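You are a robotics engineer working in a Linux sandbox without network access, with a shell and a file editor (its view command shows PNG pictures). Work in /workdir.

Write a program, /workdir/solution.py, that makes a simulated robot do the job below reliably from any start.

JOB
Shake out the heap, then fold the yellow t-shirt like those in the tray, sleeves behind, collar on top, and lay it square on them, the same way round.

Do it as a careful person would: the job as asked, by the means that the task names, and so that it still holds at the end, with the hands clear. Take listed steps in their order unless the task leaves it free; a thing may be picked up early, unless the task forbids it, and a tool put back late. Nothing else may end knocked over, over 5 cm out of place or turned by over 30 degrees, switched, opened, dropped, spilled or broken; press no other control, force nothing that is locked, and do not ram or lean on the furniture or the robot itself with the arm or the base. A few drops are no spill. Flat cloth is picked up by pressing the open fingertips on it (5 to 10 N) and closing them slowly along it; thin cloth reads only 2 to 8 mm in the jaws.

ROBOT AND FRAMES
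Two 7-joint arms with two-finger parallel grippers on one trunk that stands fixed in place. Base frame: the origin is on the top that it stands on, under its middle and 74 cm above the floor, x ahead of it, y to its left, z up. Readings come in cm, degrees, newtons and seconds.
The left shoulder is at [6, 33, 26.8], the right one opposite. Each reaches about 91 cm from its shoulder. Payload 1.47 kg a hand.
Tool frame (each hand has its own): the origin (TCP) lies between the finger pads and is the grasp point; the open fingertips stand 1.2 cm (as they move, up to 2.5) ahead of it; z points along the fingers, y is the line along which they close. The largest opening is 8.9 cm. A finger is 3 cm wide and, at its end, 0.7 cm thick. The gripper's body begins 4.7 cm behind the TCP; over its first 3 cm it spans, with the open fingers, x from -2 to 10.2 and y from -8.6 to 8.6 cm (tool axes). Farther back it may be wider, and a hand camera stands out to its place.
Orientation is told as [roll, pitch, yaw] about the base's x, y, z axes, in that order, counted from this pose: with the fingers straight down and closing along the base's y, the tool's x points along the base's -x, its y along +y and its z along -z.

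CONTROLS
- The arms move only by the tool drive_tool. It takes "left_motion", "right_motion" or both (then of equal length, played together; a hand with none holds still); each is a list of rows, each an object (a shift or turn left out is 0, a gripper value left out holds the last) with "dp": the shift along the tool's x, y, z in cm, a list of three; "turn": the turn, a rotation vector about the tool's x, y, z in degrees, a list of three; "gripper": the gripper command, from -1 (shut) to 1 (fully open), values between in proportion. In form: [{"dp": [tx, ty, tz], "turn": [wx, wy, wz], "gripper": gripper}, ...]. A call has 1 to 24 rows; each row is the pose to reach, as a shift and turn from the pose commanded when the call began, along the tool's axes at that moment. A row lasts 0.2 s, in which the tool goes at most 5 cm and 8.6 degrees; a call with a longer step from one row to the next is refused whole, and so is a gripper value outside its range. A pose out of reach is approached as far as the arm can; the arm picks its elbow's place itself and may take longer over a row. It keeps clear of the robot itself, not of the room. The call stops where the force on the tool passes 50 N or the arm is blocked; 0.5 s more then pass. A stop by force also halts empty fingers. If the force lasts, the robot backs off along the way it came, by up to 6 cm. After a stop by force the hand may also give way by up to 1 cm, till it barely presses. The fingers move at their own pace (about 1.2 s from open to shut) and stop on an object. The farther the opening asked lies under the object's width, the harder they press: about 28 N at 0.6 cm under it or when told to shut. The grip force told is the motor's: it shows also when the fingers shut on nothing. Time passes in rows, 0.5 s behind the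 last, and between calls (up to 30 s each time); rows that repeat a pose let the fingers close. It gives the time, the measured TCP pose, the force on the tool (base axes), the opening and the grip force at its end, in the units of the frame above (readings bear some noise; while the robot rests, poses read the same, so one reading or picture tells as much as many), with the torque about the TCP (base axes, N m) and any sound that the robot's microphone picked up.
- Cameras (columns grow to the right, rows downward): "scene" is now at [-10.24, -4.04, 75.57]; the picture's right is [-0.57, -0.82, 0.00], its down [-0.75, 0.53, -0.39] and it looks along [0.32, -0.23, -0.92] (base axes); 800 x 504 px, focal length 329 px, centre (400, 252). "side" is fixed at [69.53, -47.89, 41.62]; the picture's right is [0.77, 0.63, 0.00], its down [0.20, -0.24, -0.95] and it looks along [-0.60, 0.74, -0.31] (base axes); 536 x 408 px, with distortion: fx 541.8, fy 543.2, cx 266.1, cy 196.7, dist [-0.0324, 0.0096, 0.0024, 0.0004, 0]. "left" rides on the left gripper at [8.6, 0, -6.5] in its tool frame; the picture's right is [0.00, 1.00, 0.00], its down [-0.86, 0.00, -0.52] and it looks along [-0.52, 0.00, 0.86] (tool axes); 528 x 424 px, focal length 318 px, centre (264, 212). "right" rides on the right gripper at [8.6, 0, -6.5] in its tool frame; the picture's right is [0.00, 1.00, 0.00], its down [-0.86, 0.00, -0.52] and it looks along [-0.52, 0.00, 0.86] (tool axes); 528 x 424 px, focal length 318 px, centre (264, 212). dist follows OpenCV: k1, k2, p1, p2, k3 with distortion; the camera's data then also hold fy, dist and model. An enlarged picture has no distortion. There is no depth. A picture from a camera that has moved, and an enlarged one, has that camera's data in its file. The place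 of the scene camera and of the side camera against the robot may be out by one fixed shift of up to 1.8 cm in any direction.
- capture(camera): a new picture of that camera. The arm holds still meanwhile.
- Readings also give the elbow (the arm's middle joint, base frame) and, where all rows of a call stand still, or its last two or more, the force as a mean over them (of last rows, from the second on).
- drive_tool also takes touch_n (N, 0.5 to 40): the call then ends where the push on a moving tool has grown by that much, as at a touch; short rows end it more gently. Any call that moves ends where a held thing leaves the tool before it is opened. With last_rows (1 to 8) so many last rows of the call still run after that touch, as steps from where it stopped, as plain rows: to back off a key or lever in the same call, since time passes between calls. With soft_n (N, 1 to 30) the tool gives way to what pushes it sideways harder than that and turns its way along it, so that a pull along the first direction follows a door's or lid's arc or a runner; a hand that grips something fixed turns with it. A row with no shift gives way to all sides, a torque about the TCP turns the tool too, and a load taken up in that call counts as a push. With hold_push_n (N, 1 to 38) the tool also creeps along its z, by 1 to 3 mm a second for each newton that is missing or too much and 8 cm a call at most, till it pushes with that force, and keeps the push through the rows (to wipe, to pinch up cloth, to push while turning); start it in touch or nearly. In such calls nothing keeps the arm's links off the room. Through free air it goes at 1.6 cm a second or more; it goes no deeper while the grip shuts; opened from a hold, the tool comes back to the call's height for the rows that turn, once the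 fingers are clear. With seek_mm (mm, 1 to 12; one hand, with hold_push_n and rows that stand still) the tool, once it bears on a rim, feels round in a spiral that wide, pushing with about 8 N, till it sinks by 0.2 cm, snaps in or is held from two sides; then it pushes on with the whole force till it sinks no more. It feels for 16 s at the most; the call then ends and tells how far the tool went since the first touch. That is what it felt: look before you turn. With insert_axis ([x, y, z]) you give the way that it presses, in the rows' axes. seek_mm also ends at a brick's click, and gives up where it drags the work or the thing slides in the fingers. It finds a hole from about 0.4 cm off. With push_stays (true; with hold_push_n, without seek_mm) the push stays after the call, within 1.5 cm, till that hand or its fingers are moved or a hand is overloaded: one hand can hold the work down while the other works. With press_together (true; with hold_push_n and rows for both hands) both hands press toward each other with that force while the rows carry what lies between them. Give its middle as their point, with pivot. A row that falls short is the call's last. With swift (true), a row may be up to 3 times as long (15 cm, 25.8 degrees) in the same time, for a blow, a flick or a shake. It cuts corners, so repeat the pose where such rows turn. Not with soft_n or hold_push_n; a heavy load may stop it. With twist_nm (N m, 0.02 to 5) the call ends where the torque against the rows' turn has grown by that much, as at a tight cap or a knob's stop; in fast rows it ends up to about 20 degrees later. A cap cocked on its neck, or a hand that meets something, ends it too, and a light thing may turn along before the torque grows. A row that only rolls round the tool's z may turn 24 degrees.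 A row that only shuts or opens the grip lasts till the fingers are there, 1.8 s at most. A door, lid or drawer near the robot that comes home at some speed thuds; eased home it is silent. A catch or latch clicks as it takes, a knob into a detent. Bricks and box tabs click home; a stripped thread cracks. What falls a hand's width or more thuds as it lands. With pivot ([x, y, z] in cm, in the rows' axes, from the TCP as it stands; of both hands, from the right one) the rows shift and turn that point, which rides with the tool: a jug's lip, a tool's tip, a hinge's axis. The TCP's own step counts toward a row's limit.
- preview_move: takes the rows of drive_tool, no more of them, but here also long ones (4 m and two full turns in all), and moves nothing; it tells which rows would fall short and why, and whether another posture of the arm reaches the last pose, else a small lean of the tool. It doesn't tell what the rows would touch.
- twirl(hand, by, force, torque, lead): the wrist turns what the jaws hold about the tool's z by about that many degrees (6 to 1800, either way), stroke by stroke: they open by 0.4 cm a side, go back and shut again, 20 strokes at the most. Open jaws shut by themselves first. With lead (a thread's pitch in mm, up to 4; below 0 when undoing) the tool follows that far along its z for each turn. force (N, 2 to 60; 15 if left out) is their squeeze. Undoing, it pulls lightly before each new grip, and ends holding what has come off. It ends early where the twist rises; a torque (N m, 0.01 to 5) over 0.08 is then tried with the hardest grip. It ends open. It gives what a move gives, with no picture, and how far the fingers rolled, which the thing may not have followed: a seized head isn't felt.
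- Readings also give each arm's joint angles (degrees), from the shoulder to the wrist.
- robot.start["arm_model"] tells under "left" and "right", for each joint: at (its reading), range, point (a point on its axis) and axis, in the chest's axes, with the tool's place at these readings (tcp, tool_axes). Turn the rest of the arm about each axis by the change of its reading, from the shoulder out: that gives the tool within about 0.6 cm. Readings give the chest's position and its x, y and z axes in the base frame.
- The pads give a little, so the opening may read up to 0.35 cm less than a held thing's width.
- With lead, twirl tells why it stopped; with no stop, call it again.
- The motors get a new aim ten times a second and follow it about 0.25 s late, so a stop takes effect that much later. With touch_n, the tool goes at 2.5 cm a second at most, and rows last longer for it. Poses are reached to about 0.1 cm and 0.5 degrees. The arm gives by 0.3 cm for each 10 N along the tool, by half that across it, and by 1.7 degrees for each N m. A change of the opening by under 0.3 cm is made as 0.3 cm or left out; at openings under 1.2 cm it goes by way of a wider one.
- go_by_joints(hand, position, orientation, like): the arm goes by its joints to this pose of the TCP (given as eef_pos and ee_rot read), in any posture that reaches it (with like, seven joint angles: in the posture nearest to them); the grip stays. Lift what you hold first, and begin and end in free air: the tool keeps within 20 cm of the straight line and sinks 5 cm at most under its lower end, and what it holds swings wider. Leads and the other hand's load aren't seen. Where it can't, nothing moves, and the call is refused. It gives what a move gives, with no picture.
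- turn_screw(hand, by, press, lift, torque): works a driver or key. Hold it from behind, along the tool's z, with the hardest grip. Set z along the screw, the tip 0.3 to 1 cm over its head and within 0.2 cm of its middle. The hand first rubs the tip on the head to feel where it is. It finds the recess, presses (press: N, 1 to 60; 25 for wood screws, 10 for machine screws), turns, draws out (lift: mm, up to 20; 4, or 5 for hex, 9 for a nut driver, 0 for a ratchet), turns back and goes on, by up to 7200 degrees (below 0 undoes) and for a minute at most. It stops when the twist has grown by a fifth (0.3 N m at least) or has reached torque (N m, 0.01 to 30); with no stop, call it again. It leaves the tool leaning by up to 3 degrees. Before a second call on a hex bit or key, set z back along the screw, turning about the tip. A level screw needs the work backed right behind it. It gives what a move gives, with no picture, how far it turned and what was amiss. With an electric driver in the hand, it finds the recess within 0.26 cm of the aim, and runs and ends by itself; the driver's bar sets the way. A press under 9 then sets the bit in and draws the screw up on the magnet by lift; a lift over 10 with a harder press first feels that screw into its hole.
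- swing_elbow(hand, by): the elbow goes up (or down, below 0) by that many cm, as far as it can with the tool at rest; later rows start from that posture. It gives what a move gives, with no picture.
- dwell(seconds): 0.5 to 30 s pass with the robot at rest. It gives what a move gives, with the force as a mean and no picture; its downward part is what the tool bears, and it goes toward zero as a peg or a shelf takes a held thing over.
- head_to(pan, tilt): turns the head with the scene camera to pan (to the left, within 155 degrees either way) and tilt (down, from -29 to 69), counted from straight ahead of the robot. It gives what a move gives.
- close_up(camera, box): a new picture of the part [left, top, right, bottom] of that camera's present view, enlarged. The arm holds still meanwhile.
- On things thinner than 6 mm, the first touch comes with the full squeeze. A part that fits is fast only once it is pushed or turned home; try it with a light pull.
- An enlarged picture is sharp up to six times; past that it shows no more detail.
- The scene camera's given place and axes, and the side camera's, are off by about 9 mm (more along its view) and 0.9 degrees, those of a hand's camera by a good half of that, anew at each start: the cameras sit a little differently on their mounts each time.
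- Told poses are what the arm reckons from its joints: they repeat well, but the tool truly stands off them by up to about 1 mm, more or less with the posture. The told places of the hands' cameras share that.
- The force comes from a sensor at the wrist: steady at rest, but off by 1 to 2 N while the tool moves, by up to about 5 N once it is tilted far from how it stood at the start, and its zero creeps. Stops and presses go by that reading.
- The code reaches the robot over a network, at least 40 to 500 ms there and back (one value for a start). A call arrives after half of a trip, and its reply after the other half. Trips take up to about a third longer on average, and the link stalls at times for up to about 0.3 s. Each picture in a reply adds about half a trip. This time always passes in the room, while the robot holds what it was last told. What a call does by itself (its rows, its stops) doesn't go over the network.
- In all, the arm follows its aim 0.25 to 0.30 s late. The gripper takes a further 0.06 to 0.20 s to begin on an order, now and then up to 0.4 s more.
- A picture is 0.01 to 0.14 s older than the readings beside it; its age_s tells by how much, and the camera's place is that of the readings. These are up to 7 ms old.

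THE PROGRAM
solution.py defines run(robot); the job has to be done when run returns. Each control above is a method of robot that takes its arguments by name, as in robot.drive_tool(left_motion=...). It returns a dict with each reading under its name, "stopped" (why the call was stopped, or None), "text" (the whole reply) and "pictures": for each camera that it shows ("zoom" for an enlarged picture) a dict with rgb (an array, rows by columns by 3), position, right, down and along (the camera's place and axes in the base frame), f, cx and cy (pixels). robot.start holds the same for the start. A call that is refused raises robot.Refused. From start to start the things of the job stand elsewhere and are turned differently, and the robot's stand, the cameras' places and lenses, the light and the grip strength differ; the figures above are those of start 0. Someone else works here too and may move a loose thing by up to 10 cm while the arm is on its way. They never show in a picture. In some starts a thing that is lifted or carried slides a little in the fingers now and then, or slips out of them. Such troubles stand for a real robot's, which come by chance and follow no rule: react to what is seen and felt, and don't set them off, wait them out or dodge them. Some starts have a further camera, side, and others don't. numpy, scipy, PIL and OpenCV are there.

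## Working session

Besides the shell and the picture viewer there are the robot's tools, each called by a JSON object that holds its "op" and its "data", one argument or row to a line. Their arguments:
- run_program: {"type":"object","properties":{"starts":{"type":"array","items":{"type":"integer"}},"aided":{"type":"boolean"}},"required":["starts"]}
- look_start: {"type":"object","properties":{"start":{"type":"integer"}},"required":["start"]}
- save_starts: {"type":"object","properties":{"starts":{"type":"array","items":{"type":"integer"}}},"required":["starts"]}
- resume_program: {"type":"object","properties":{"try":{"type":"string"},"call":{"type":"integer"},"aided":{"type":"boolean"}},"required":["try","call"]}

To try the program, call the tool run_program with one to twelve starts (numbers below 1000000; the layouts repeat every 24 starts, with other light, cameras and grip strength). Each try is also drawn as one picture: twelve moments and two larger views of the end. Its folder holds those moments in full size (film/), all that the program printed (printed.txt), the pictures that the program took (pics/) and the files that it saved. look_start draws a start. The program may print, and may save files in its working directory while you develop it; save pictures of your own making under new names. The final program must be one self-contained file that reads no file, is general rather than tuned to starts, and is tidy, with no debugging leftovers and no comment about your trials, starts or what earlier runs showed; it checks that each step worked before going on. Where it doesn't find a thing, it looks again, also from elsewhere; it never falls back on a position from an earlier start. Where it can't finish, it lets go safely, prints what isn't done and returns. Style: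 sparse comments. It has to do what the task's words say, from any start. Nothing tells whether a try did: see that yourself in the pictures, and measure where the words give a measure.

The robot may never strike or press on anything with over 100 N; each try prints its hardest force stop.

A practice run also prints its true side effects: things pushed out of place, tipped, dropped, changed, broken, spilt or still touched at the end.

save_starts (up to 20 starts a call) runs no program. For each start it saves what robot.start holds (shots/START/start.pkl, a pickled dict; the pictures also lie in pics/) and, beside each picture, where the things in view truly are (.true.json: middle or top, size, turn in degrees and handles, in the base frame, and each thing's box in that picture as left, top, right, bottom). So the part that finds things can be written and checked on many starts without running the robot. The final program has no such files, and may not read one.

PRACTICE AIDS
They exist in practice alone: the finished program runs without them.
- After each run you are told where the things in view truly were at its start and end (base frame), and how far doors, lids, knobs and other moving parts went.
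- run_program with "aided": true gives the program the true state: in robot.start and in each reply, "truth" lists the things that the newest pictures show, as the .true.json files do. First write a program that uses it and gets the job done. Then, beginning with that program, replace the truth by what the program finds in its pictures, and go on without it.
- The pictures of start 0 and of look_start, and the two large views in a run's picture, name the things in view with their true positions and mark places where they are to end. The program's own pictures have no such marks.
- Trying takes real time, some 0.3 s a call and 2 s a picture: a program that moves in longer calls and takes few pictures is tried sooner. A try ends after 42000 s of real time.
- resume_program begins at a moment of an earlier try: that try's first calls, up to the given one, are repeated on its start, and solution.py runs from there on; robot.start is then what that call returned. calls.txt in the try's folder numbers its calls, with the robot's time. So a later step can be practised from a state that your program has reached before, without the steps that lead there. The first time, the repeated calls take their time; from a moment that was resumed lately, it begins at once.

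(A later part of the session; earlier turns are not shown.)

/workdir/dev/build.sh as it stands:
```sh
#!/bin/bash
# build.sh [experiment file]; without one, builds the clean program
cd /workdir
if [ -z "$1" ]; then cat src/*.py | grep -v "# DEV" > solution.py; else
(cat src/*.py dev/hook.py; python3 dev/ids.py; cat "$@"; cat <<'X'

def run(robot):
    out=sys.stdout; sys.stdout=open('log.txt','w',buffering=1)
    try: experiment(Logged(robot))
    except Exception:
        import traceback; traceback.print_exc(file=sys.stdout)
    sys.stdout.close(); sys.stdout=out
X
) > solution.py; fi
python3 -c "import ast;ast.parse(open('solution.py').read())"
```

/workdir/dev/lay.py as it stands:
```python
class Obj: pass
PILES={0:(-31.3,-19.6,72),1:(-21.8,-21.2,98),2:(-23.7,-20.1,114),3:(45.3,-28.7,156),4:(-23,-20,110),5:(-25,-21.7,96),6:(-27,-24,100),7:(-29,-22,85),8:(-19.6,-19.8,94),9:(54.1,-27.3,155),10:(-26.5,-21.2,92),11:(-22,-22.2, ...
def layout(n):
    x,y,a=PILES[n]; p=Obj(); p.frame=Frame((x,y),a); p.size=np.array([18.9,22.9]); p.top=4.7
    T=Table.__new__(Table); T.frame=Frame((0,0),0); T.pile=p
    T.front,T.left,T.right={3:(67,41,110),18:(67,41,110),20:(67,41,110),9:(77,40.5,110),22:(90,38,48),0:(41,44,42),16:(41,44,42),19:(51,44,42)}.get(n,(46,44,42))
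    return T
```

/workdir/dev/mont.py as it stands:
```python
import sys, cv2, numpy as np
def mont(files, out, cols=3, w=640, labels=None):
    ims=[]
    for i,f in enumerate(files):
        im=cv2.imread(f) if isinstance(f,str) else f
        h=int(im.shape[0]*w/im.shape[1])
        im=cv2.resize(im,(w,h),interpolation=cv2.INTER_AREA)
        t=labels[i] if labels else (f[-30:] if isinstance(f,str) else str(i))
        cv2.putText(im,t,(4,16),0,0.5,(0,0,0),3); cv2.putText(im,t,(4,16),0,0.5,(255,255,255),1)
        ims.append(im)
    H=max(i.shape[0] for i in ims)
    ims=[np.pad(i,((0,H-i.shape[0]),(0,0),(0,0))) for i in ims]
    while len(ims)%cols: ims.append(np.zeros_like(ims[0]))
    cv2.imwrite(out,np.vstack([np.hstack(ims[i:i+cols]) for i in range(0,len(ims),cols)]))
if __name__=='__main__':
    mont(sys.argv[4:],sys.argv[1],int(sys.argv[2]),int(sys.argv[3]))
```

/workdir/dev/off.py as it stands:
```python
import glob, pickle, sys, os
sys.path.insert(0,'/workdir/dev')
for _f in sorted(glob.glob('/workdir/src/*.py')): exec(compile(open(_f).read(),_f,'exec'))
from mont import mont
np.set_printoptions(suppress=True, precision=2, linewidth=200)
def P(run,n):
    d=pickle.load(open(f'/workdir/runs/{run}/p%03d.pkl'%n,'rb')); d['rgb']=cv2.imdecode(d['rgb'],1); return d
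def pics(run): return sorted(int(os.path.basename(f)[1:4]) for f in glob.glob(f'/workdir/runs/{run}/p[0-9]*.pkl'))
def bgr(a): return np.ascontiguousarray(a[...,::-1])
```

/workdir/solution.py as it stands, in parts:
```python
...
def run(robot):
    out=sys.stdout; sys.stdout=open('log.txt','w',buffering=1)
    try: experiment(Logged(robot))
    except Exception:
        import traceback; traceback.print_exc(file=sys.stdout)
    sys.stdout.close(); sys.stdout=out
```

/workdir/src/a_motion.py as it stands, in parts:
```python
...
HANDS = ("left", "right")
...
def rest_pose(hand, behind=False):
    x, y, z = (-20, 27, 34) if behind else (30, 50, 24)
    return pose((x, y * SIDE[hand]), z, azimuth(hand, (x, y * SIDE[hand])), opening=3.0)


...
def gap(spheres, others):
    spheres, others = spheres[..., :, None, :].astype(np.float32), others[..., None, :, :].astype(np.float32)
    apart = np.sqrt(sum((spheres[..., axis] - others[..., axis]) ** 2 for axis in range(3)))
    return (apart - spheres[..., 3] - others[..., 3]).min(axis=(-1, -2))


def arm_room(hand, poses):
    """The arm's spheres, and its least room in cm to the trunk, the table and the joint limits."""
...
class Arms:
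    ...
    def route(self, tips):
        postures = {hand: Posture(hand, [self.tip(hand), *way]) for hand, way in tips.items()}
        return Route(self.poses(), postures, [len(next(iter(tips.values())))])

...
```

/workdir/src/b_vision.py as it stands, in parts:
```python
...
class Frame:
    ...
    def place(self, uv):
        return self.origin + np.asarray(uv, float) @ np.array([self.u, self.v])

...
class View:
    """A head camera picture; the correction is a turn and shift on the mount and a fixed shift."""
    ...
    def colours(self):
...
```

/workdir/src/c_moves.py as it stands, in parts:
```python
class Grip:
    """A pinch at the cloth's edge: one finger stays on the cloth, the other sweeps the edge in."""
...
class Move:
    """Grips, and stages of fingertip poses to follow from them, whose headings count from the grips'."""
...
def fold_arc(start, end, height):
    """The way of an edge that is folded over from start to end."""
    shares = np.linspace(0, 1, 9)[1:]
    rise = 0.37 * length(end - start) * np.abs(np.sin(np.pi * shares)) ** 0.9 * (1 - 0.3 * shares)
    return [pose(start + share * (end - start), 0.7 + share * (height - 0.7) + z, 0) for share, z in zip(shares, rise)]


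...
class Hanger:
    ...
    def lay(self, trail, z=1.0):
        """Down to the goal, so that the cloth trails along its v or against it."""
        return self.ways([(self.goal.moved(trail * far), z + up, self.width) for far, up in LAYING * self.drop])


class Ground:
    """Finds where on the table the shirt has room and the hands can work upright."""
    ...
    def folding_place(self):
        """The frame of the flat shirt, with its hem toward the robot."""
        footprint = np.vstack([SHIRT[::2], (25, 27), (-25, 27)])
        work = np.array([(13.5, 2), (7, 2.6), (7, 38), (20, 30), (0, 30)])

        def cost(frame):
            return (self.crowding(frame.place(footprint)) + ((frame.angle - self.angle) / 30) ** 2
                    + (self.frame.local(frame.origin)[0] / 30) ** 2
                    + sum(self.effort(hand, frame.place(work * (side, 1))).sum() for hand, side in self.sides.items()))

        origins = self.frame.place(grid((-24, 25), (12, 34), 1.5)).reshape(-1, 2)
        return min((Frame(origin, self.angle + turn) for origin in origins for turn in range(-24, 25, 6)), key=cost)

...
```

View /workdir/view/a.jpg

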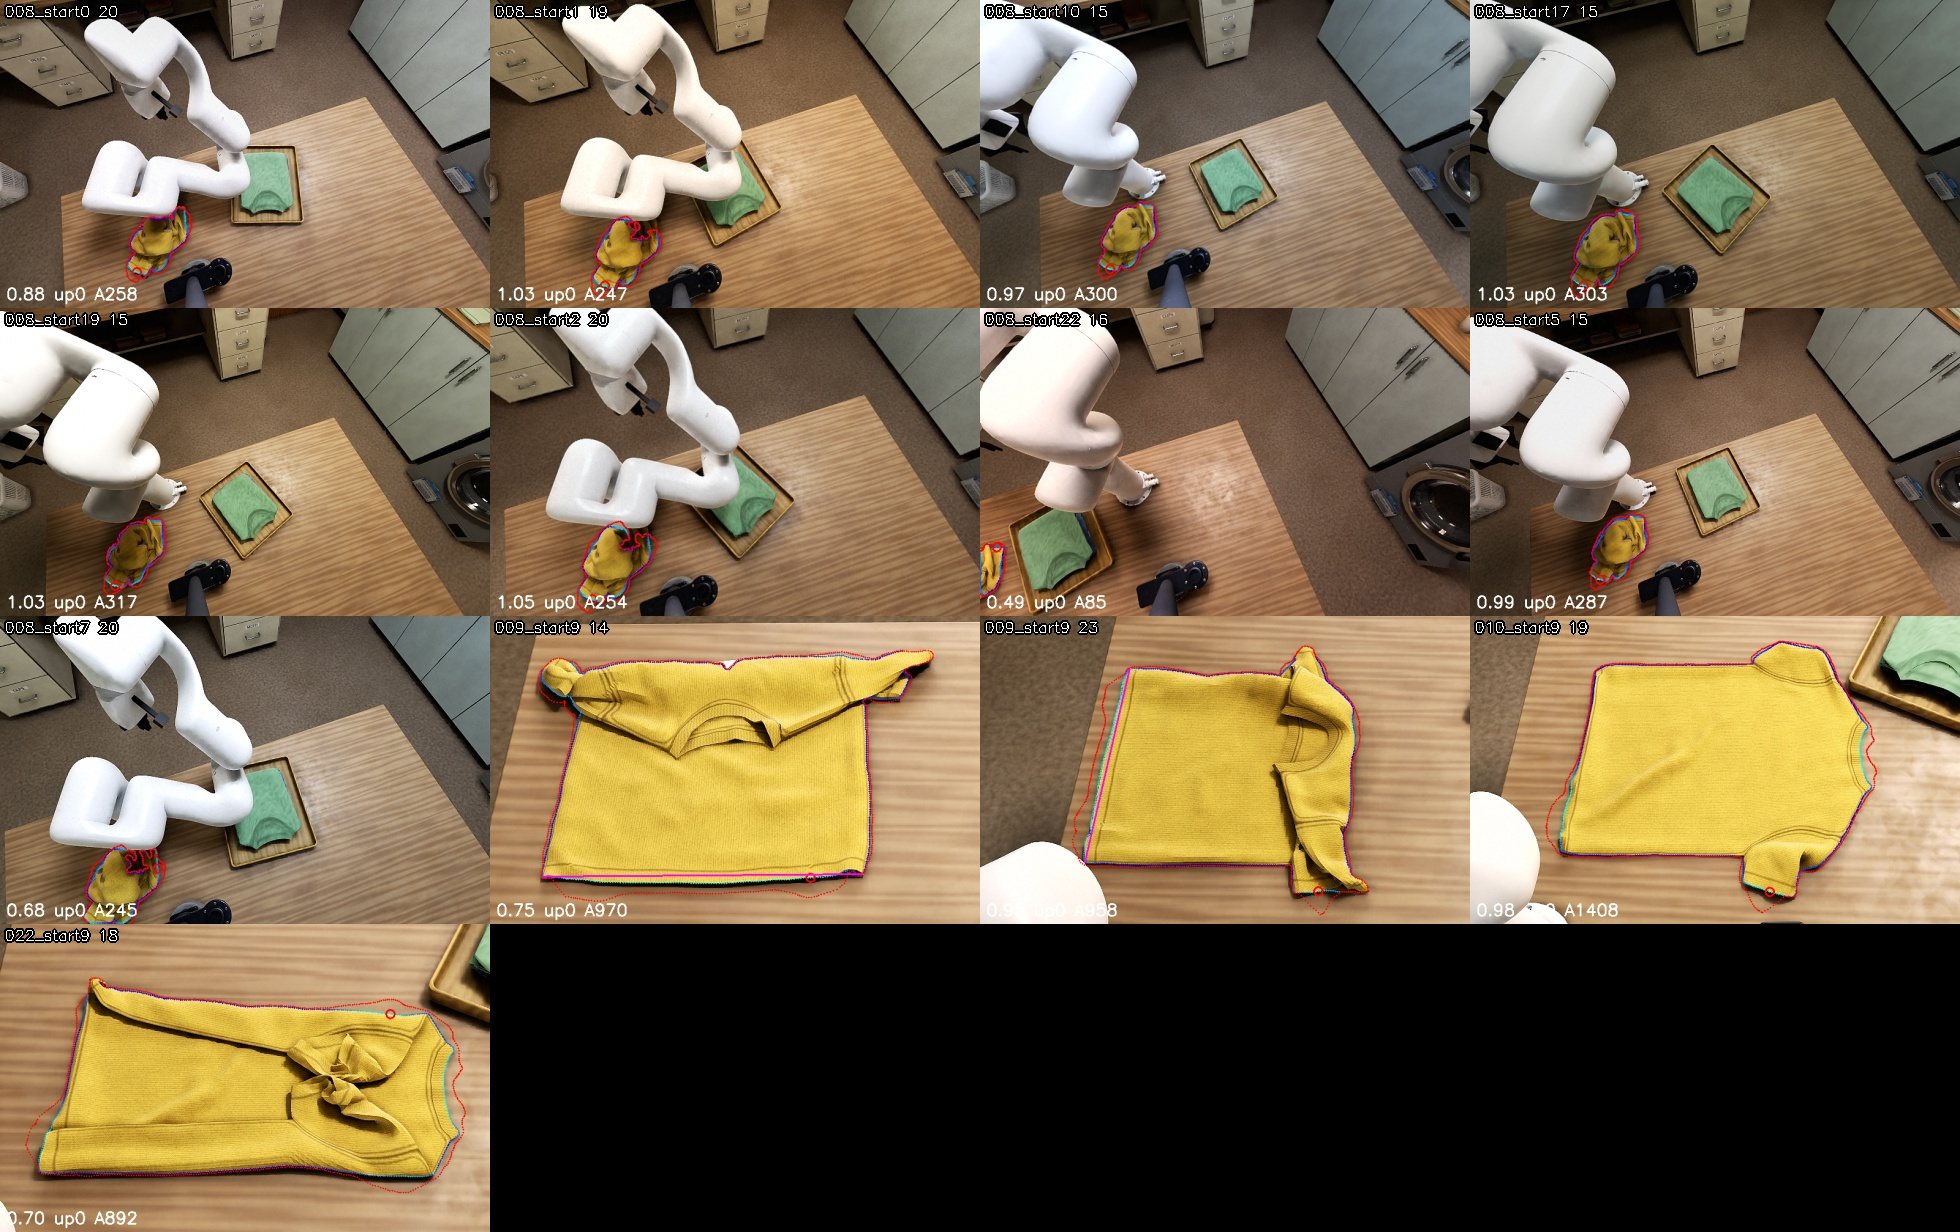

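```bash
cd /workdir && cat > /tmp/b.py <<'E'
exec(open('/workdir/dev/off.py').read()); exec(open('/workdir/dev/lay.py').read())
for n in (0,1):
    T=layout(n); G=Ground(T,True); F=G.folding_place(); R={h:rest_pose(h,True) for h in HANDS}
    g={h:Grip(F.place((s*7,0)),-F.v,2.6,8) for h,s in G.sides.items()}; r=Move(g,{h:fold_arc(x.point,x.point+35*F.v,3) for h,x in g.items()}).route(R)
    W={h:np.array(sum([s[h] for s in r.stages],[])) for h in HANDS}; A={h:arm_room(h,W[h]) for h in HANDS}
    print(np.c_[W['left'][:,:6],A['left'][1],W['right'][:,:6],A['right'][1],gap(A['left'][0],A['right'][0])].round(0)[3:])
E
python3 /tmp/b.py
```

```text
[[ -15.   19.   21. -128.    5.   -2.   11.  -20.   -8.   21.  224.    5.   -2.    7.   11.]
 [ -13.   17.   17. -118.    6.   -2.    9.  -19.   -3.   17.  238.   -0.   -8.    6.    7.]
 [ -11.   16.   14. -108.    8.   -2.    7.  -16.    2.   14.  252.   -1.  -18.    4.    3.]
 [ -11.   16.    5. -108.    8.   -2.    3.  -16.    2.    5.  252.   -1.  -14.    1.    2.]
 [ -11.   16.    4. -108.    8.   -2.    3.  -16.    2.    4.  252.   -1.  -14.    0.    2.]
 [ -11.   16.    3. -108.    8.   -2.    3.  -16.    2.    3.  252.   -1.  -14.   -0.    2.]
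 [ -18.   18.    9. -108.    0.    0.    9.  -23.    4.    9.  252.   -9.  -16.    7.    3.]
 [ -22.   19.   12. -108.    0.    0.   12.  -27.    5.   12.  252.   -9.  -16.    8.    3.]
 [ -26.   21.   15. -108.    0.    0.   13.  -31.    7.   15.  252.   -9.  -16.    9.    3.]
 [ -30.   22.   15. -108.    0.    0.   12.  -35.    8.   15.  252.   -9.  -16.   10.    3.]
 [ -35.   23.   14. -108.    0.    0.   11.  -39.    9.   14.  252.   -9.  -16.   10.    3.]
 [ -39.   25.   12. -108.    0.    0.   10.  -43.   11.   12.  252.   -9.  -16.    6.    3.]
 [ -43.   26.    9. -108.    0.    0.    9.  -47.   11.    9.  252.   -0.  -28.    9.    5.]
 [ -47.   27.    5. -108.    0.    0.    9.  -51.   13.    5.  252.   -0.  -28.    5.    5.]]
[[ -20.   22.   21. -232.    5.    1.   12.  -23.   -7.   21.  240.    5.    1.    7.   17.]
 [ -20.   20.   17. -248.    7.    1.   11.  -22.   -1.   17.  258.    0.   -6.    6.   13.]
 [ -20.   19.   14. -264.    8.    1.    9.  -19.    5.   14.  276.   -8.   -8.    4.    8.]
 [ -20.   19.    5. -264.    9.   -8.    5.  -19.    5.    5.  276.    9.   -8.    2.    4.]
 [ -20.   19.    4. -264.    9.   -8.    4.  -19.    5.    4.  276.    9.   -6.    1.    3.]
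 [ -20.   19.    3. -264.    9.   -8.    3.  -19.    5.    3.  276.    9.   -6.    1.    3.]
 [ -27.   18.    9. -264.    0.    0.    9.  -26.    4.    9.  276.    0.    0.    4.    4.]
 [ -32.   18.   12. -264.    0.    0.   11.  -30.    4.   12.  276.    0.    0.    5.    4.]
 [ -36.   17.   15. -264.    0.    0.   11.  -34.    3.   15.  276.    0.    0.    6.    4.]
 [ -40.   17.   15. -264.    0.    0.   11.  -39.    3.   15.  276.    0.    0.    6.    4.]
 [ -45.   16.   14. -264.    0.    0.   12.  -43.    2.   14.  276.    0.    0.    7.    4.]
 [ -49.   16.   12. -264.    0.    0.   12.  -47.    2.   12.  276.    0.    0.    7.    4.]
 [ -53.   15.    9. -264.    0.    0.   10.  -52.    2.    9.  276.    0.    0.    4.    4.]
 [ -58.   15.    5. -264.    0.    0.    6.  -56.    1.    5.  276.    9.    0.    5.    5.]]
```

```bash
cd /workdir && sed -i 's/(13.5, 2), (7, 2.6), (7, 38)/(13.5, 0), (8, -3), (7, 37)/' src/c_moves.py && python3 dev/plan.py 0 1 7 12 19 22 && dev/build.sh dev/f1.py
```

```text
0 1.7s [-18.  12.] 168.0 clr 1.2 in 1.1 [-60. -15.] 60.0 1.5/4/9 3.0/4/0 2.6/9/0 3.5/4/18 3.7/4/0 2.0/8/28 2.8/19/28
1 1.9s [-21.  12.] 186.0 clr 1.7 in 11.5 [-57. -21.] 60.0 2.8/4/0 4.5/4/0 3.0/9/0 4.5/4/9 7.1/4/0 1.5/12/9 3.2/12/41
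7 1.7s [-21.  12.] 180.0 clr 1.8 in 7.8 [-63. -24.] 60.0 2.3/4/9 4.5/9/0 2.1/9/0 3.5/4/9 6.0/4/0 1.9/10/18 3.1/19/28
12 1.6s [-22.5  10.5] 192.0 clr 1.7 in 17.0 [-45. -23.] 75.0 3.0/4/0 3.9/4/0 2.5/9/0 3.2/4/0 7.5/4/0 2.9/28/18 3.0/11/59
19 1.8s [-25.5  19.5] 198.0 clr 1.5 in 9.5 [-60. -15.] 60.0 1.5/4/9 3.0/4/9 3.2/4/0 3.5/4/18 4.7/4/0 1.5/18/18 2.3/11/18
22 1.6s [28.5 15. ] -6.0 clr 1.8 in 2.6 [33. 33.] -60.0 3.1/9/0 5.0/4/0 3.2/9/0 9.6/4/0 3.1/4/0 3.0/28/18 3.3/19/42
```

{"op": "run_program", "data": {
  "starts": [0,1,3,7,8,12,19,22],
  "aided": true
}}

```text
start 0: the program ran to its end; ended at 118 s after 65 calls; force stops 0; side effects: none; picture: runs/024_start0/film.png
truly, at the start (base frame, cm): yellow t-shirt middle [9.1, -15.7, 3.2], its own corners (two of the hem, then the upper outer ends) [[9.5, -23.6, 0.1], [8.6, -16.4, 0.1], [18.9, -10.8, 0.1], [1.4, -21.2, 0.1]], the middle of its top edge [11.3, -7.3, 0.5], 20% lying open
truly, at the end (base frame, cm): yellow t-shirt middle [-43.4, 14.3, 0.7], its own corners (two of the hem, then the upper outer ends) [[-49.7, 41.9, 0.5], [-38.3, 17.9, 0.1], [-57.6, -2.0, 0.4], [-23.2, 22.0, 0.1]], the middle of its top edge [-34.7, -0.6, 0.2], 66% lying open; folded green t-shirt middle [-31.0, -20.8, 3.6], turned -18.0 degrees; folded blue t-shirt middle [-31.6, -21.0, 1.5], turned -21.0 degrees; clothes tray middle [-31.4, -21.0, 1.3], turned -110.0 degrees

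start 1: the program ran to its end; ended at 115 s after 62 calls; force stops 0; side effects: none; picture: runs/024_start1/film.png
truly, at the start (base frame, cm): yellow t-shirt middle [14.1, -15.7, 3.2], its own corners (two of the hem, then the upper outer ends) [[14.5, -23.6, 0.1], [13.6, -16.4, 0.1], [23.9, -10.8, 0.1], [6.4, -21.2, 0.1]], the middle of its top edge [16.3, -7.3, 0.5], 20% lying open
truly, at the end (base frame, cm): yellow t-shirt middle [-47.8, 6.2, 0.8], its own corners (two of the hem, then the upper outer ends) [[-61.6, 30.6, 1.3], [-41.7, 10.1, 0.3], [-57.3, -13.1, 0.8], [-29.1, 20.0, 0.9]], the middle of its top edge [-41.2, 0.5, 0.4], 57% lying open; folded green t-shirt middle [-21.3, -22.2, 3.6], turned 9.0 degrees; folded blue t-shirt middle [-22.2, -22.2, 1.5], turned 6.0 degrees; clothes tray middle [-21.5, -22.5, 1.3], turned -82.0 degrees

start 3: the program ran to its end; ended at 113 s after 55 calls; force stops 0; side effects: none; picture: runs/024_start3/film.png
truly, at the start (base frame, cm): yellow t-shirt middle [40.7, 9.1, 3.2], its own corners (two of the hem, then the upper outer ends) [[48.6, 9.6, 0.1], [41.4, 8.7, 0.1], [35.8, 18.9, 0.1], [46.2, 1.4, 0.1]], the middle of its top edge [32.3, 11.3, 0.5], 20% lying open; folded green t-shirt middle [45.3, -28.7, 3.6], turned 66.0 degrees
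truly, at the end (base frame, cm): yellow t-shirt middle [42.8, 9.2, 0.5], its own corners (two of the hem, then the upper outer ends) [[53.4, -12.6, 0.2], [30.6, -12.5, 0.2], [19.5, 19.7, 1.8], [62.6, 14.9, 0.1]], the middle of its top edge [43.7, 27.6, 0.4], 89% lying open; folded green t-shirt middle [45.3, -28.7, 3.6], turned 66.0 degrees; folded blue t-shirt middle [45.5, -29.6, 1.5], turned 63.0 degrees; clothes tray middle [45.4, -29.1, 1.3], turned -25.0 degrees

start 7: the program ran to its end; ended at 222 s after 124 calls; force stops 0; side effects: none; picture: runs/024_start7/film.png
truly, at the start (base frame, cm): yellow t-shirt middle [14.1, -15.7, 3.2], its own corners (two of the hem, then the upper outer ends) [[14.5, -23.6, 0.1], [13.6, -16.4, 0.1], [23.9, -10.8, 0.1], [6.4, -21.2, 0.1]], the middle of its top edge [16.3, -7.3, 0.5], 20% lying open
truly, at the end (base frame, cm): yellow t-shirt middle [-28.2, -21.9, 5.7], its own corners (two of the hem, then the upper outer ends) [[-39.9, -23.7, 2.1], [-24.0, -25.4, 4.8], [-21.1, -17.7, 4.8], [-28.4, -15.9, 4.8]], the middle of its top edge [-27.6, -8.6, 2.6], 39% lying open; folded green t-shirt middle [-28.1, -21.4, 3.6], turned -5.0 degrees; folded blue t-shirt middle [-28.0, -21.5, 1.5], turned -8.0 degrees; clothes tray middle [-28.5, -21.6, 1.3], turned -97.0 degrees

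start 8: the program ran to its end; ended at 85 s after 127 calls; force stops 0; side effects: none; picture: runs/024_start8/film.png
truly, at the start (base frame, cm): yellow t-shirt middle [14.1, -15.7, 3.2], its own corners (two of the hem, then the upper outer ends) [[14.5, -23.6, 0.1], [13.6, -16.4, 0.1], [23.9, -10.8, 0.1], [6.4, -21.2, 0.1]], the middle of its top edge [16.3, -7.3, 0.5], 20% lying open
truly, at the end (base frame, cm): yellow t-shirt middle [14.1, -15.7, 3.2], its own corners (two of the hem, then the upper outer ends) [[14.5, -23.6, 0.1], [13.6, -16.4, 0.1], [23.9, -10.8, 0.1], [6.4, -21.2, 0.1]], the middle of its top edge [16.3, -7.3, 0.5], 20% lying open; folded green t-shirt middle [-19.6, -21.9, 3.6], turned 3.0 degrees; folded blue t-shirt middle [-20.1, -21.9, 1.5], turned 1.0 degrees; clothes tray middle [-19.9, -22.2, 1.3], turned -88.0 degrees

start 12: the program ran to its end; ended at 269 s after 128 calls; force stops 0; side effects: none; picture: runs/024_start12/film.png
truly, at the start (base frame, cm): yellow t-shirt middle [14.1, -15.7, 3.2], its own corners (two of the hem, then the upper outer ends) [[14.5, -23.6, 0.1], [13.6, -16.4, 0.1], [23.9, -10.8, 0.1], [6.4, -21.2, 0.1]], the middle of its top edge [16.3, -7.3, 0.5], 20% lying open
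truly, at the end (base frame, cm): yellow t-shirt middle [-17.3, -10.8, 5.1], its own corners (two of the hem, then the upper outer ends) [[-28.1, -15.6, 1.1], [-9.7, -15.7, 5.2], [-11.6, -12.7, 4.7], [-22.9, -13.8, 4.6]], the middle of its top edge [-17.1, -9.5, 2.2], 20% lying open; folded green t-shirt middle [-16.1, -24.0, 3.6], turned 5.0 degrees; folded blue t-shirt middle [-16.7, -24.0, 1.5], turned 2.0 degrees; clothes tray middle [-16.4, -24.3, 1.3], turned -86.0 degrees

start 19: the program ran to its end; ended at 171 s after 102 calls; force stops 0; side effects: kid tee is still touched; picture: runs/024_start19/film.png
truly, at the start (base frame, cm): yellow t-shirt middle [19.1, -15.7, 3.2], its own corners (two of the hem, then the upper outer ends) [[19.5, -23.6, 0.1], [18.6, -16.4, 0.1], [28.9, -10.8, 0.1], [11.4, -21.2, 0.1]], the middle of its top edge [21.3, -7.3, 0.5], 20% lying open
truly, at the end (base frame, cm): yellow t-shirt middle [-46.9, 8.9, 0.8], its own corners (two of the hem, then the upper outer ends) [[-29.9, 22.4, 0.8], [-24.1, 3.5, 2.1], [-52.0, 0.3, 2.5], [-56.2, 10.0, 2.6]], the middle of its top edge [-65.4, 2.7, 0.2], 58% lying open; folded green t-shirt middle [-22.9, -16.7, 3.6], turned 19.0 degrees; clothes tray middle [-23.1, -17.1, 1.3], turned -72.0 degrees; folded blue t-shirt middle [-23.4, -16.9, 1.5], turned 17.0 degrees

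start 22: the program ran to its end; ended at 39 s after 26 calls; force stops 0; side effects: none; picture: runs/024_start22/film.png
truly, at the start (base frame, cm): yellow t-shirt middle [59.1, -20.7, 3.2], its own corners (two of the hem, then the upper outer ends) [[59.5, -28.6, 0.1], [58.6, -21.4, 0.1], [68.9, -15.8, 0.1], [51.4, -26.2, 0.1]], the middle of its top edge [61.3, -12.3, 0.5], 20% lying open; folded green t-shirt middle [31.4, -22.1, 3.6], turned 14.0 degrees; folded blue t-shirt middle [30.5, -22.2, 1.5], turned 11.0 degrees; clothes tray middle [31.2, -22.4, 1.3], turned -78.0 degrees
truly, at the end (base frame, cm): yellow t-shirt middle [61.9, -17.9, 3.0], its own corners (two of the hem, then the upper outer ends) [[50.7, -19.4, 0.2], [66.6, -19.4, 0.1], [69.5, -26.9, 0.1], [61.9, -14.4, 0.1]], the middle of its top edge [66.2, -23.2, 0.3], 18% lying open; folded green t-shirt middle [31.4, -22.1, 3.6], turned 14.0 degrees; folded blue t-shirt middle [30.5, -22.2, 1.5], turned 11.0 degrees; clothes tray middle [31.2, -22.4, 1.3], turned -78.0 degrees
```

```bash
cd /workdir; cat > dev/ev.sh <<'E'
#!/bin/bash
# ev.sh run [pattern] : events only
for r in /workdir/runs/$1*; do echo "== $(basename $r) $(grep '^#' $r/log.txt | tail -1 | grep -o 'T[0-9]* t [0-9.]*')"; awk '/^#/{n=$1; if($0~/ t [0-9.]+ [a-zA-Z]/)print; next} /^     [lrT] /{next} {print n,$0}' $r/log.txt | sed 's/array//g; s/  */ /g; s/\([0-9]\.[0-9][0-9]\)[0-9]*/\1/g; s/, approached as far as the arm can//' | grep -v "route margin [3-9]" | grep -E "${2:-.}" | cut -c1-${3:-170}; done
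E
cat > dev/zs.py <<'E'
# zs.py cols width run... : zoomed pictures showing the shirt (from 'SEE' marks or all large zooms)
exec(open('/workdir/dev/off.py').read())
ims=[];lab=[]
for r in sys.argv[3:]:
    sl=slice(None)
    if ':' in r: r,a,b=r.split(':'); sl=slice(int(a) if a else None,int(b) if b else None)
    I=[]
    for n in pics(r):
        p=P(r,n)
        if 450<p['f']<1550 or (p['f']>450 and n>24):
            if View(p,*p['fix']).colours()['yellow'].mean()>.1: I.append((bgr(p['rgb']),f'{r[4:]} {n}'))
    for i,l in I[sl]: ims.append(i); lab.append(l)
mont(ims,'/workdir/view/a.jpg',int(sys.argv[1]),int(sys.argv[2]),lab); print(len(ims))
E
chmod +x dev/ev.sh; dev/ev.sh 024 "" 150 | grep -v "PV\|take margin [2-9]"; python3 dev/zs.py 6 330 024_start{0,1,3,7,12,19,22}
```

```text
== 024_start0 T1269 t 
#9 pile [-31.1 -20.4] 72.57 [18.1 22.1]
#20 calib [0.12, 0.31, 0.11, -0.31, 0.28, 0.17, 0.05, -0.37, -0.26] [[-0.02, 0.01], [-0.01, 0.01], [-0.01, -0.04], [0.04, 0.01]]
#24 pile [-30.9 -20.4] 72.29 [18. 21.9]
#24 table 0.0 40.5 44.0 41.5 place [-18. 12.] 174.0
#37 calib [-0.14, 0.46, 0.01, -0.39, -0.36, 0.40, 0.36, -0.63, -0.17] [[-0.03, 0.05], [0.0, 0.01], [-0.01, -0.05], [0.03, -0.01], [0.01, -0.03], [-0.0
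#40 line [-60. -14.8] 60.0
#40 cuff right 0.94 (([17.3, -7.6]), ([0.5, 0.9]))
#40 take margin 1.52 [([ 17.7, -7.6, 3. , 148.8, 9.5, -1.1, 4.3])]
#51 cuff left 0.61 (([-36. , 16.4]), ([1. , 0.1]))
#58 drive_tool [2] {'touch_n': 3.5} T1074 t 104.1 stopped in row 2 (left hand): the force on the tool changed by as much as was asked; the commanded p
#58 ! stopped in row 2 (left hand): the force on the tool changed by as much as was asked; the commanded pose now lies on the row's line, as far along
#58 spread 37.49 49.19
#65 hem None up True
== 024_start1 T1244 t 
#7 pile [-22. -21.9] -79.27 [18.2 22.1]
#18 calib [-0.21, -0.28, 0.11, 0.14, 0.44, 0.37, 0.30, 0.01, -0.52] [[0.01, 0.01], [0.02, -0.03], [0.01, 0.02], [-0.04, 0.0]]
#22 pile [-20.9 -21.7] 99.62 [17.9 21.8]
#22 table 0.0 45.0 45.5 40.5 place [-22.5 12. ] 192.0
#35 calib [-0.51, -0.04, -0.00, 0.28, -0.50, 0.74, 0.76, -0.65, -0.37] [[0.01, 0.04], [0.03, -0.03], [0.01, 0.01], [-0.06, -0.02], [0.01, -0.04], [-0.
#38 line [-57. -20.8] 60.0
#38 cuff right 0.89 (([22.3, -7.4]), ([0.5, 0.8]))
#48 cuff left 0.54 (([-34.2, 13.7]), ([1. , 0.2]))
#55 spread 39.77 49.95
#62 hem None up True
== 024_start12 T2590 t 268.9
#9 pile [-15. -23.8] 96.16 [17.7 21.5]
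#21 calib [-0.03, 0.24, 0.16, -0.02, -0.53, -0.21, -0.37, 0.14, 0.39] [[-0.0, -0.01], [-0.02, 0.04], [-0.02, 0.01], [0.05, -0.03]]
#25 pile [-15.8 -23.8] 95.93 [17.8 21.7]
#25 table 0.0 46.5 44.5 41.0 place [-22.5 10.5] 192.0
#38 calib [-0.09, -0.04, 0.31, 0.86, -0.44, -0.20, -0.75, -0.27, 0.31] [[0.02, -0.04], [-0.02, 0.06], [-0.04, -0.02], [0.04, -0.01], [-0.06, 0.01], [0
#41 line [-45.2 -23.2] 75.0
#41 cuff right 0.95 (([22.4, -7.6]), ([0.5, 0.8]))
#51 cuff left 0.94 (([-38.4, 19.8]), ([-0.4, 0.9]))
#58 drive_tool [2] {'touch_n': 3.5} T1117 t 117.0 stopped in row 2 (right hand): the force on the tool changed by as much as was asked; the commanded 
#58 ! stopped in row 2 (right hand): the force on the tool changed by as much as was asked; the commanded pose now lies on the row's line, as far alon
#58 spread 41.48 47.66
#66 hem (([-29.6, 8.9]), -167.01, [([-26. , -6.4]), ([-33.1, 24.2])]) up False
#79 fit [] [-22.2 10.7] 191.78 0.23 1.05 up False [[16.2, 16.2, 20.4], [16.3, 16.3, 20.5]]
#79 side -1 -18.26 28.55
#89 fit [-1] [-22.6 10.6] 190.66 0.54 3.38 up False [[14.2, 11.5, 10.9], [16.2, 16.0, 20.1]]
#89 side 1 18.18 29.55
#99 fit [-1, 1] [-22.8 9.5] 188.83 0.56 2.85 up False [[13.3, 10.7, 11.2], [12.3, 10.1, 9.9]]
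#99 take margin 1.36 [([-21.6, 2.5, 3. , 278.8, 9. , -6. , 4.8]), ([ -23.7, 16. , 3. , -261.2, 9. , -6. , 4.8])]
#111 pile [-16.3 -23.8] 95.89 [17.8 21.8]
#114 packet [-53.9 5. ] 191.94 [23.8 23.5] 0.82
#119 stack end [([ -8.8, -31.8, 8.8, 185.9, -15.6, -9. , 0. ]), ([ -23.8, -31.1, 7.7, -174.1, -30. , 52. , 0. ])]
#121 ! left hand out of reach: row 12 (row 12: the arm would meet the robot's body; short by 0.9 cm and 2.0 degrees)
#122 ! left hand out of reach: row 2 (row 2: the arm would meet the robot's body; short by 1.1 cm and 2.0 degrees)
#128 [{'name': 'yellow t-shirt', 'centre': [-17.3, -10.8, 5.1], 'corners': [[-7.4, -4.7, 1.0], [-26.0, -4.7, 2.6], [-27.1, -17.7, 3.5], [-6.2, -16.4, 
== 024_start19 T1963 t 171.3
#8 pile [-22.9 -18.2] 110.73 [18.1 22. ]
#19 calib [0.23, 0.83, 0.48, 0.30, 0.02, 0.15, 0.1, 0.29, -0.15] [[0.02, 0.02], [-0.0, -0.02], [-0.02, -0.01], [0.0, 0.01]]
#23 pile [-22.6 -15.9] 110.02 [18. 21.8]
#23 table 0.0 49.5 45.0 40.5 place [-25.5 16.5] 198.0
#36 calib [0.1, 1.10, 0.37, 0.35, -0.99, 0.53, 0.80, -0.43, -0.07] [[0.02, 0.04], [0.01, -0.03], [-0.01, -0.01], [-0.01, -0.01], [0.01, -0.03], [-0.0,
#39 line [-60. -20.8] 60.0
#39 cuff right 0.93 (([27.4, -7.6]), ([0.5, 0.8]))
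#50 cuff left 0.47 (([-49.6, 18.6]), ([-0.7, 0.7]))
#50 take margin 10.87 [([ -49.8, 18.8, 3.1, -137. , -2.7, 2.9, 4.3])]
#57 drive_tool [2] {'touch_n': 3.5} T1044 t 89.7 stopped in row 2 (left hand): the force on the tool changed by as much as was asked; the commanded po
#57 ! stopped in row 2 (left hand): the force on the tool changed by as much as was asked; the commanded pose now lies on the row's line, as far along
#57 spread 39.65 46.30
#64 hem (([-32.3, 13.6]), -162.49, [([-27.5, -1.6]), ([-37.1, 28.8])]) up False
#73 ! right hand out of reach: row 7 (row 7: the arm would meet the robot's body; short by 1.9 cm and 0.0 degrees)
#77 fit [] [-25.2 16.5] 198.41 0.16 0.86 up False [[16.0, 16.0, 19.7], [16.0, 16.0, 21.0]]
#77 side -1 -17.76 28.89
#87 fit [-1] [-25. 16.3] 198.25 0.61 3.21 up False [[13.8, 11.9, 10.4], [15.9, 16.1, 21.1]]
#87 side 1 19.21 29.21
#97 fit [-1, 1] [-25.3 17.4] 200.59 0.72 3.77 up False [[14.7, 12.7, 9.9], [9.9, 10.0, 11.1]]
#97 take margin 1.27 [([-22.7, 10.6, 2.9, 110.6, 10.5, -5.1, 4.8]), ([ -27.9, 24.5, 2.9, -249.4, 1.2, 19.4, 4.8])]
#102 Traceback (most recent call last):
#102 File "solution.py", line 1132, in run
#102 try: experiment(Logged(robot))
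#102 ~~~~~~~~~~^^^^^^^^^^^^^^^
#102 File "solution.py", line 1126, in experiment
#102 J.fold_in_half(s); J.arms.park(J.behind); J.stack(); J.arms.park(J.behind)
#102 ~~~~~~~~~~~~~~^^^
#102 File "solution.py", line 1044, in fold_in_half
#102 self.hands.carry(*self.take(Move(grips, arcs), sight))
#102 ~~~~~~~~~^^^^^^^^^^^^^^^^^^^^^^^^^^
#102 File "solution.py", line 971, in take
#102 return self.hands.take(move, confirm)
#102 ~~~~~~~~~~~~~~~^^^^^^^^^^^^^^^
#102 File "solution.py", line 875, in take
#102 self.carry(closing, hold_push_n=6)
#102 ~~~~~~~~~~^^^^^^^^^^^^^^^^^^^^^^^^
#102 File "solution.py", line 880, in carry
#102 self.check(ways)
#102 ~~~~~~~~~~^^^^^^
#102 File "solution.py", line 859, in check
#102 raise Setback("the cloth is not in the fingers")
#102 <run_path>.Setback: the cloth is not in the fingers
== 024_start22 T334 t 38.8
#6 pile [ 34.2 -23.7] 104.65 [18.6 22.9]
#14 calib [-0.67, -0.53, 1.07, -0.32, 0.64, 0.46, -0.31, 0.32, -0.74] [[-0.01, 0.01], [0.01, -0.0]]
#18 pile [ 31.1 -21.5] 103.67 [17.9 21.9]
#18 table -2.0 91.5 42.0 45.0 place [29.1 15.5] -8.0
#20 line [34.1 31.6] -62.0
#20 cuff left 0.44 (([ 68.7, -12.8]), ([0.7, 0.8]))
#20 take margin 0.56 [([ 68. , -11.9, 2.8, -41.2, -18. , 21.1, 4.3])]
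#26 drive_tool [22] {'swift': True} T334 t 38.8 stopped in row 16 (left hand): the held thing left the tool; the commanded pose is now the measured on
#26 ! stopped in row 16 (left hand): the held thing left the tool; the commanded pose is now the measured one
#26 Traceback (most recent call last):
#26 File "solution.py", line 1132, in run
#26 try: experiment(Logged(robot))
#26 ~~~~~~~~~~^^^^^^^^^^^^^^^
#26 File "solution.py", line 1117, in experiment
#26 J.hang_by_cuffs(J.see()); s=see(); h=s.hem(); print('hem',h and (h[0].origin,h[0].angle,h[1]),'up',s.face_up())
#26 ~~~~~~~~~~~~~~~^^^^^^^^^
#26 File "solution.py", line 992, in hang_by_cuffs
#26 self.hands.carry(lift, 7.0)
#26 ~~~~~~~~~~~~~~~~^^^^^^^^^^^
#26 File "solution.py", line 879, in carry
#26 self.arms.follow(ways, step, **options)
#26 ~~~~~~~~~~~~~~~~^^^^^^^^^^^^^^^^^^^^^^^
#26 File "solution.py", line 297, in follow
#26 raise Setback(reply["stopped"])
#26 <run_path>.Setback: stopped in row 16 (left hand): the held thing left the tool; the commanded pose is now the measured one
== 024_start3 T1503 t 
#5 pile [ 46.7 -30.7] 155.85 [18.6 23.6]
#13 calib [-1.45, -0.29, -0.27, -0.24, -0.44, 0.93, 0.85, 0.24, -0.52] [[-0.03, 0.01], [-0.02, -0.04], [0.02, -0.0], [0.03, 0.04]]
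#18 pile [ 44.9 -28.6] 156.41 [18. 22.3]
#18 table 1.0 67.0 40.0 110.0 place [22.4 3.4] 13.0
#20 line [52.6 23.9] -134.0
#20 cuff left 0.79 (([42.4, -0. ]), ([-0.2, -1. ]))
#29 cuff right 0.57 (([30.1, -2.8]), ([ 0.1, -1. ]))
#35 route margin 13.81
#36 drive_tool [3] {'touch_n': 3.5} T963 t 65.7 stopped in row 3 (right hand): the force on the tool changed by as much as was asked; the commanded po
#36 ! stopped in row 3 (right hand): the force on the tool changed by as much as was asked; the commanded pose now lies on the row's line, as far alon
#36 spread 33.22 46.37
#42 hem (([43.1, -6.5]), 66.86, [([28.2, -0.2]), ([ 57.9, -12.9])]) up False
#55 fit [] [23.2 6.6] 18.48 2.68 9.99 up False [[15.0, 16.3, 13.2], [22.2, 26.9, 24.7]]
== 024_start7 T2323 t 221.7
#7 pile [-27.8 -20.3] 86.60 [17.8 21.7]
#18 calib [0.44, -0.19, 0.41, -0.04, 0.23, -0.42, 0.31, -0.2, 0.3] [[-0.01, 0.02], [0.01, 0.04], [-0.03, -0.01], [0.03, -0.04]]
#22 pile [-27.9 -21. ] 85.58 [18.1 21.9]
#22 table 0.0 45.5 44.5 41.0 place [-21. 12.] 180.0
#35 calib [0.46, 0.00, 0.34, -0.08, -0.01, -0.32, 0.50, -0.51, 0.34] [[-0.02, 0.03], [0.01, 0.03], [-0.02, -0.01], [0.03, -0.05], [0.01, -0.01], [-0.0
#38 line [-60. -17.8] 60.0
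#38 cuff right 0.92 (([22.4, -7.5]), ([0.5, 0.8]))
#48 cuff left 1.07 (([-47.2, 22.1]), ([-0.3, 0.9]))
#55 drive_tool [2] {'touch_n': 3.5} T929 t 88.4 stopped in row 2 (right hand): the force on the tool changed by as much as was asked; the commanded po
#55 ! stopped in row 2 (right hand): the force on the tool changed by as much as was asked; the commanded pose now lies on the row's line, as far alon
#55 spread 40.03 47.66
#62 hem (([-28.5, 12.2]), 179.79, [([-28.6, -3.6]), ([-28.5, 28.1])]) up False
#75 fit [] [-21.4 12. ] 180.37 0.23 1.15 up False [[16.1, 15.9, 19.1], [16.0, 16.0, 20.0]]
#75 side -1 -17.07 29.67
#85 fit [-1] [-21.3 11.8] 180.22 0.88 4.17 up False [[15.8, 13.1, 9.9], [15.9, 16.1, 20.1]]
#85 side 1 17.98 29.65
#95 fit [-1, 1] [-21.5 10.9] 178.10 0.94 3.68 up False [[14.9, 12.4, 10.4], [14.8, 10.7, 10.3]]
#95 take margin 1.75 [([-21.6, 3.7, 3. , 268.1, 7.8, -6.4, 4.8]), ([ -21.1, 17.6, 3. , -271.9, 7.8, -6.8, 4.8])]
#107 pile [-28.1 -21.2] 85.60 [18.1 21.9]
#110 packet [-52.6 12.2] 175.74 [25.5 24.2] 0.81
#115 stack end [([-20.8, -29.9, 8.8, 175.6, 15.6, 9. , 0. ]), ([ -36.1, -28.4, 8.8, -184.4, 0. , 18. , 0. ])]
#118 route margin 2.68
#124 [{'name': 'yellow t-shirt', 'centre': [-28.2, -21.9, 5.7], 'corners': [[-17.0, -10.0, 3.3], [-38.0, -9.0, 2.6], [-40.5, -29.7, 5.3], [-16.0, -31.
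== 024_start8 T62 t 22.1
36
```

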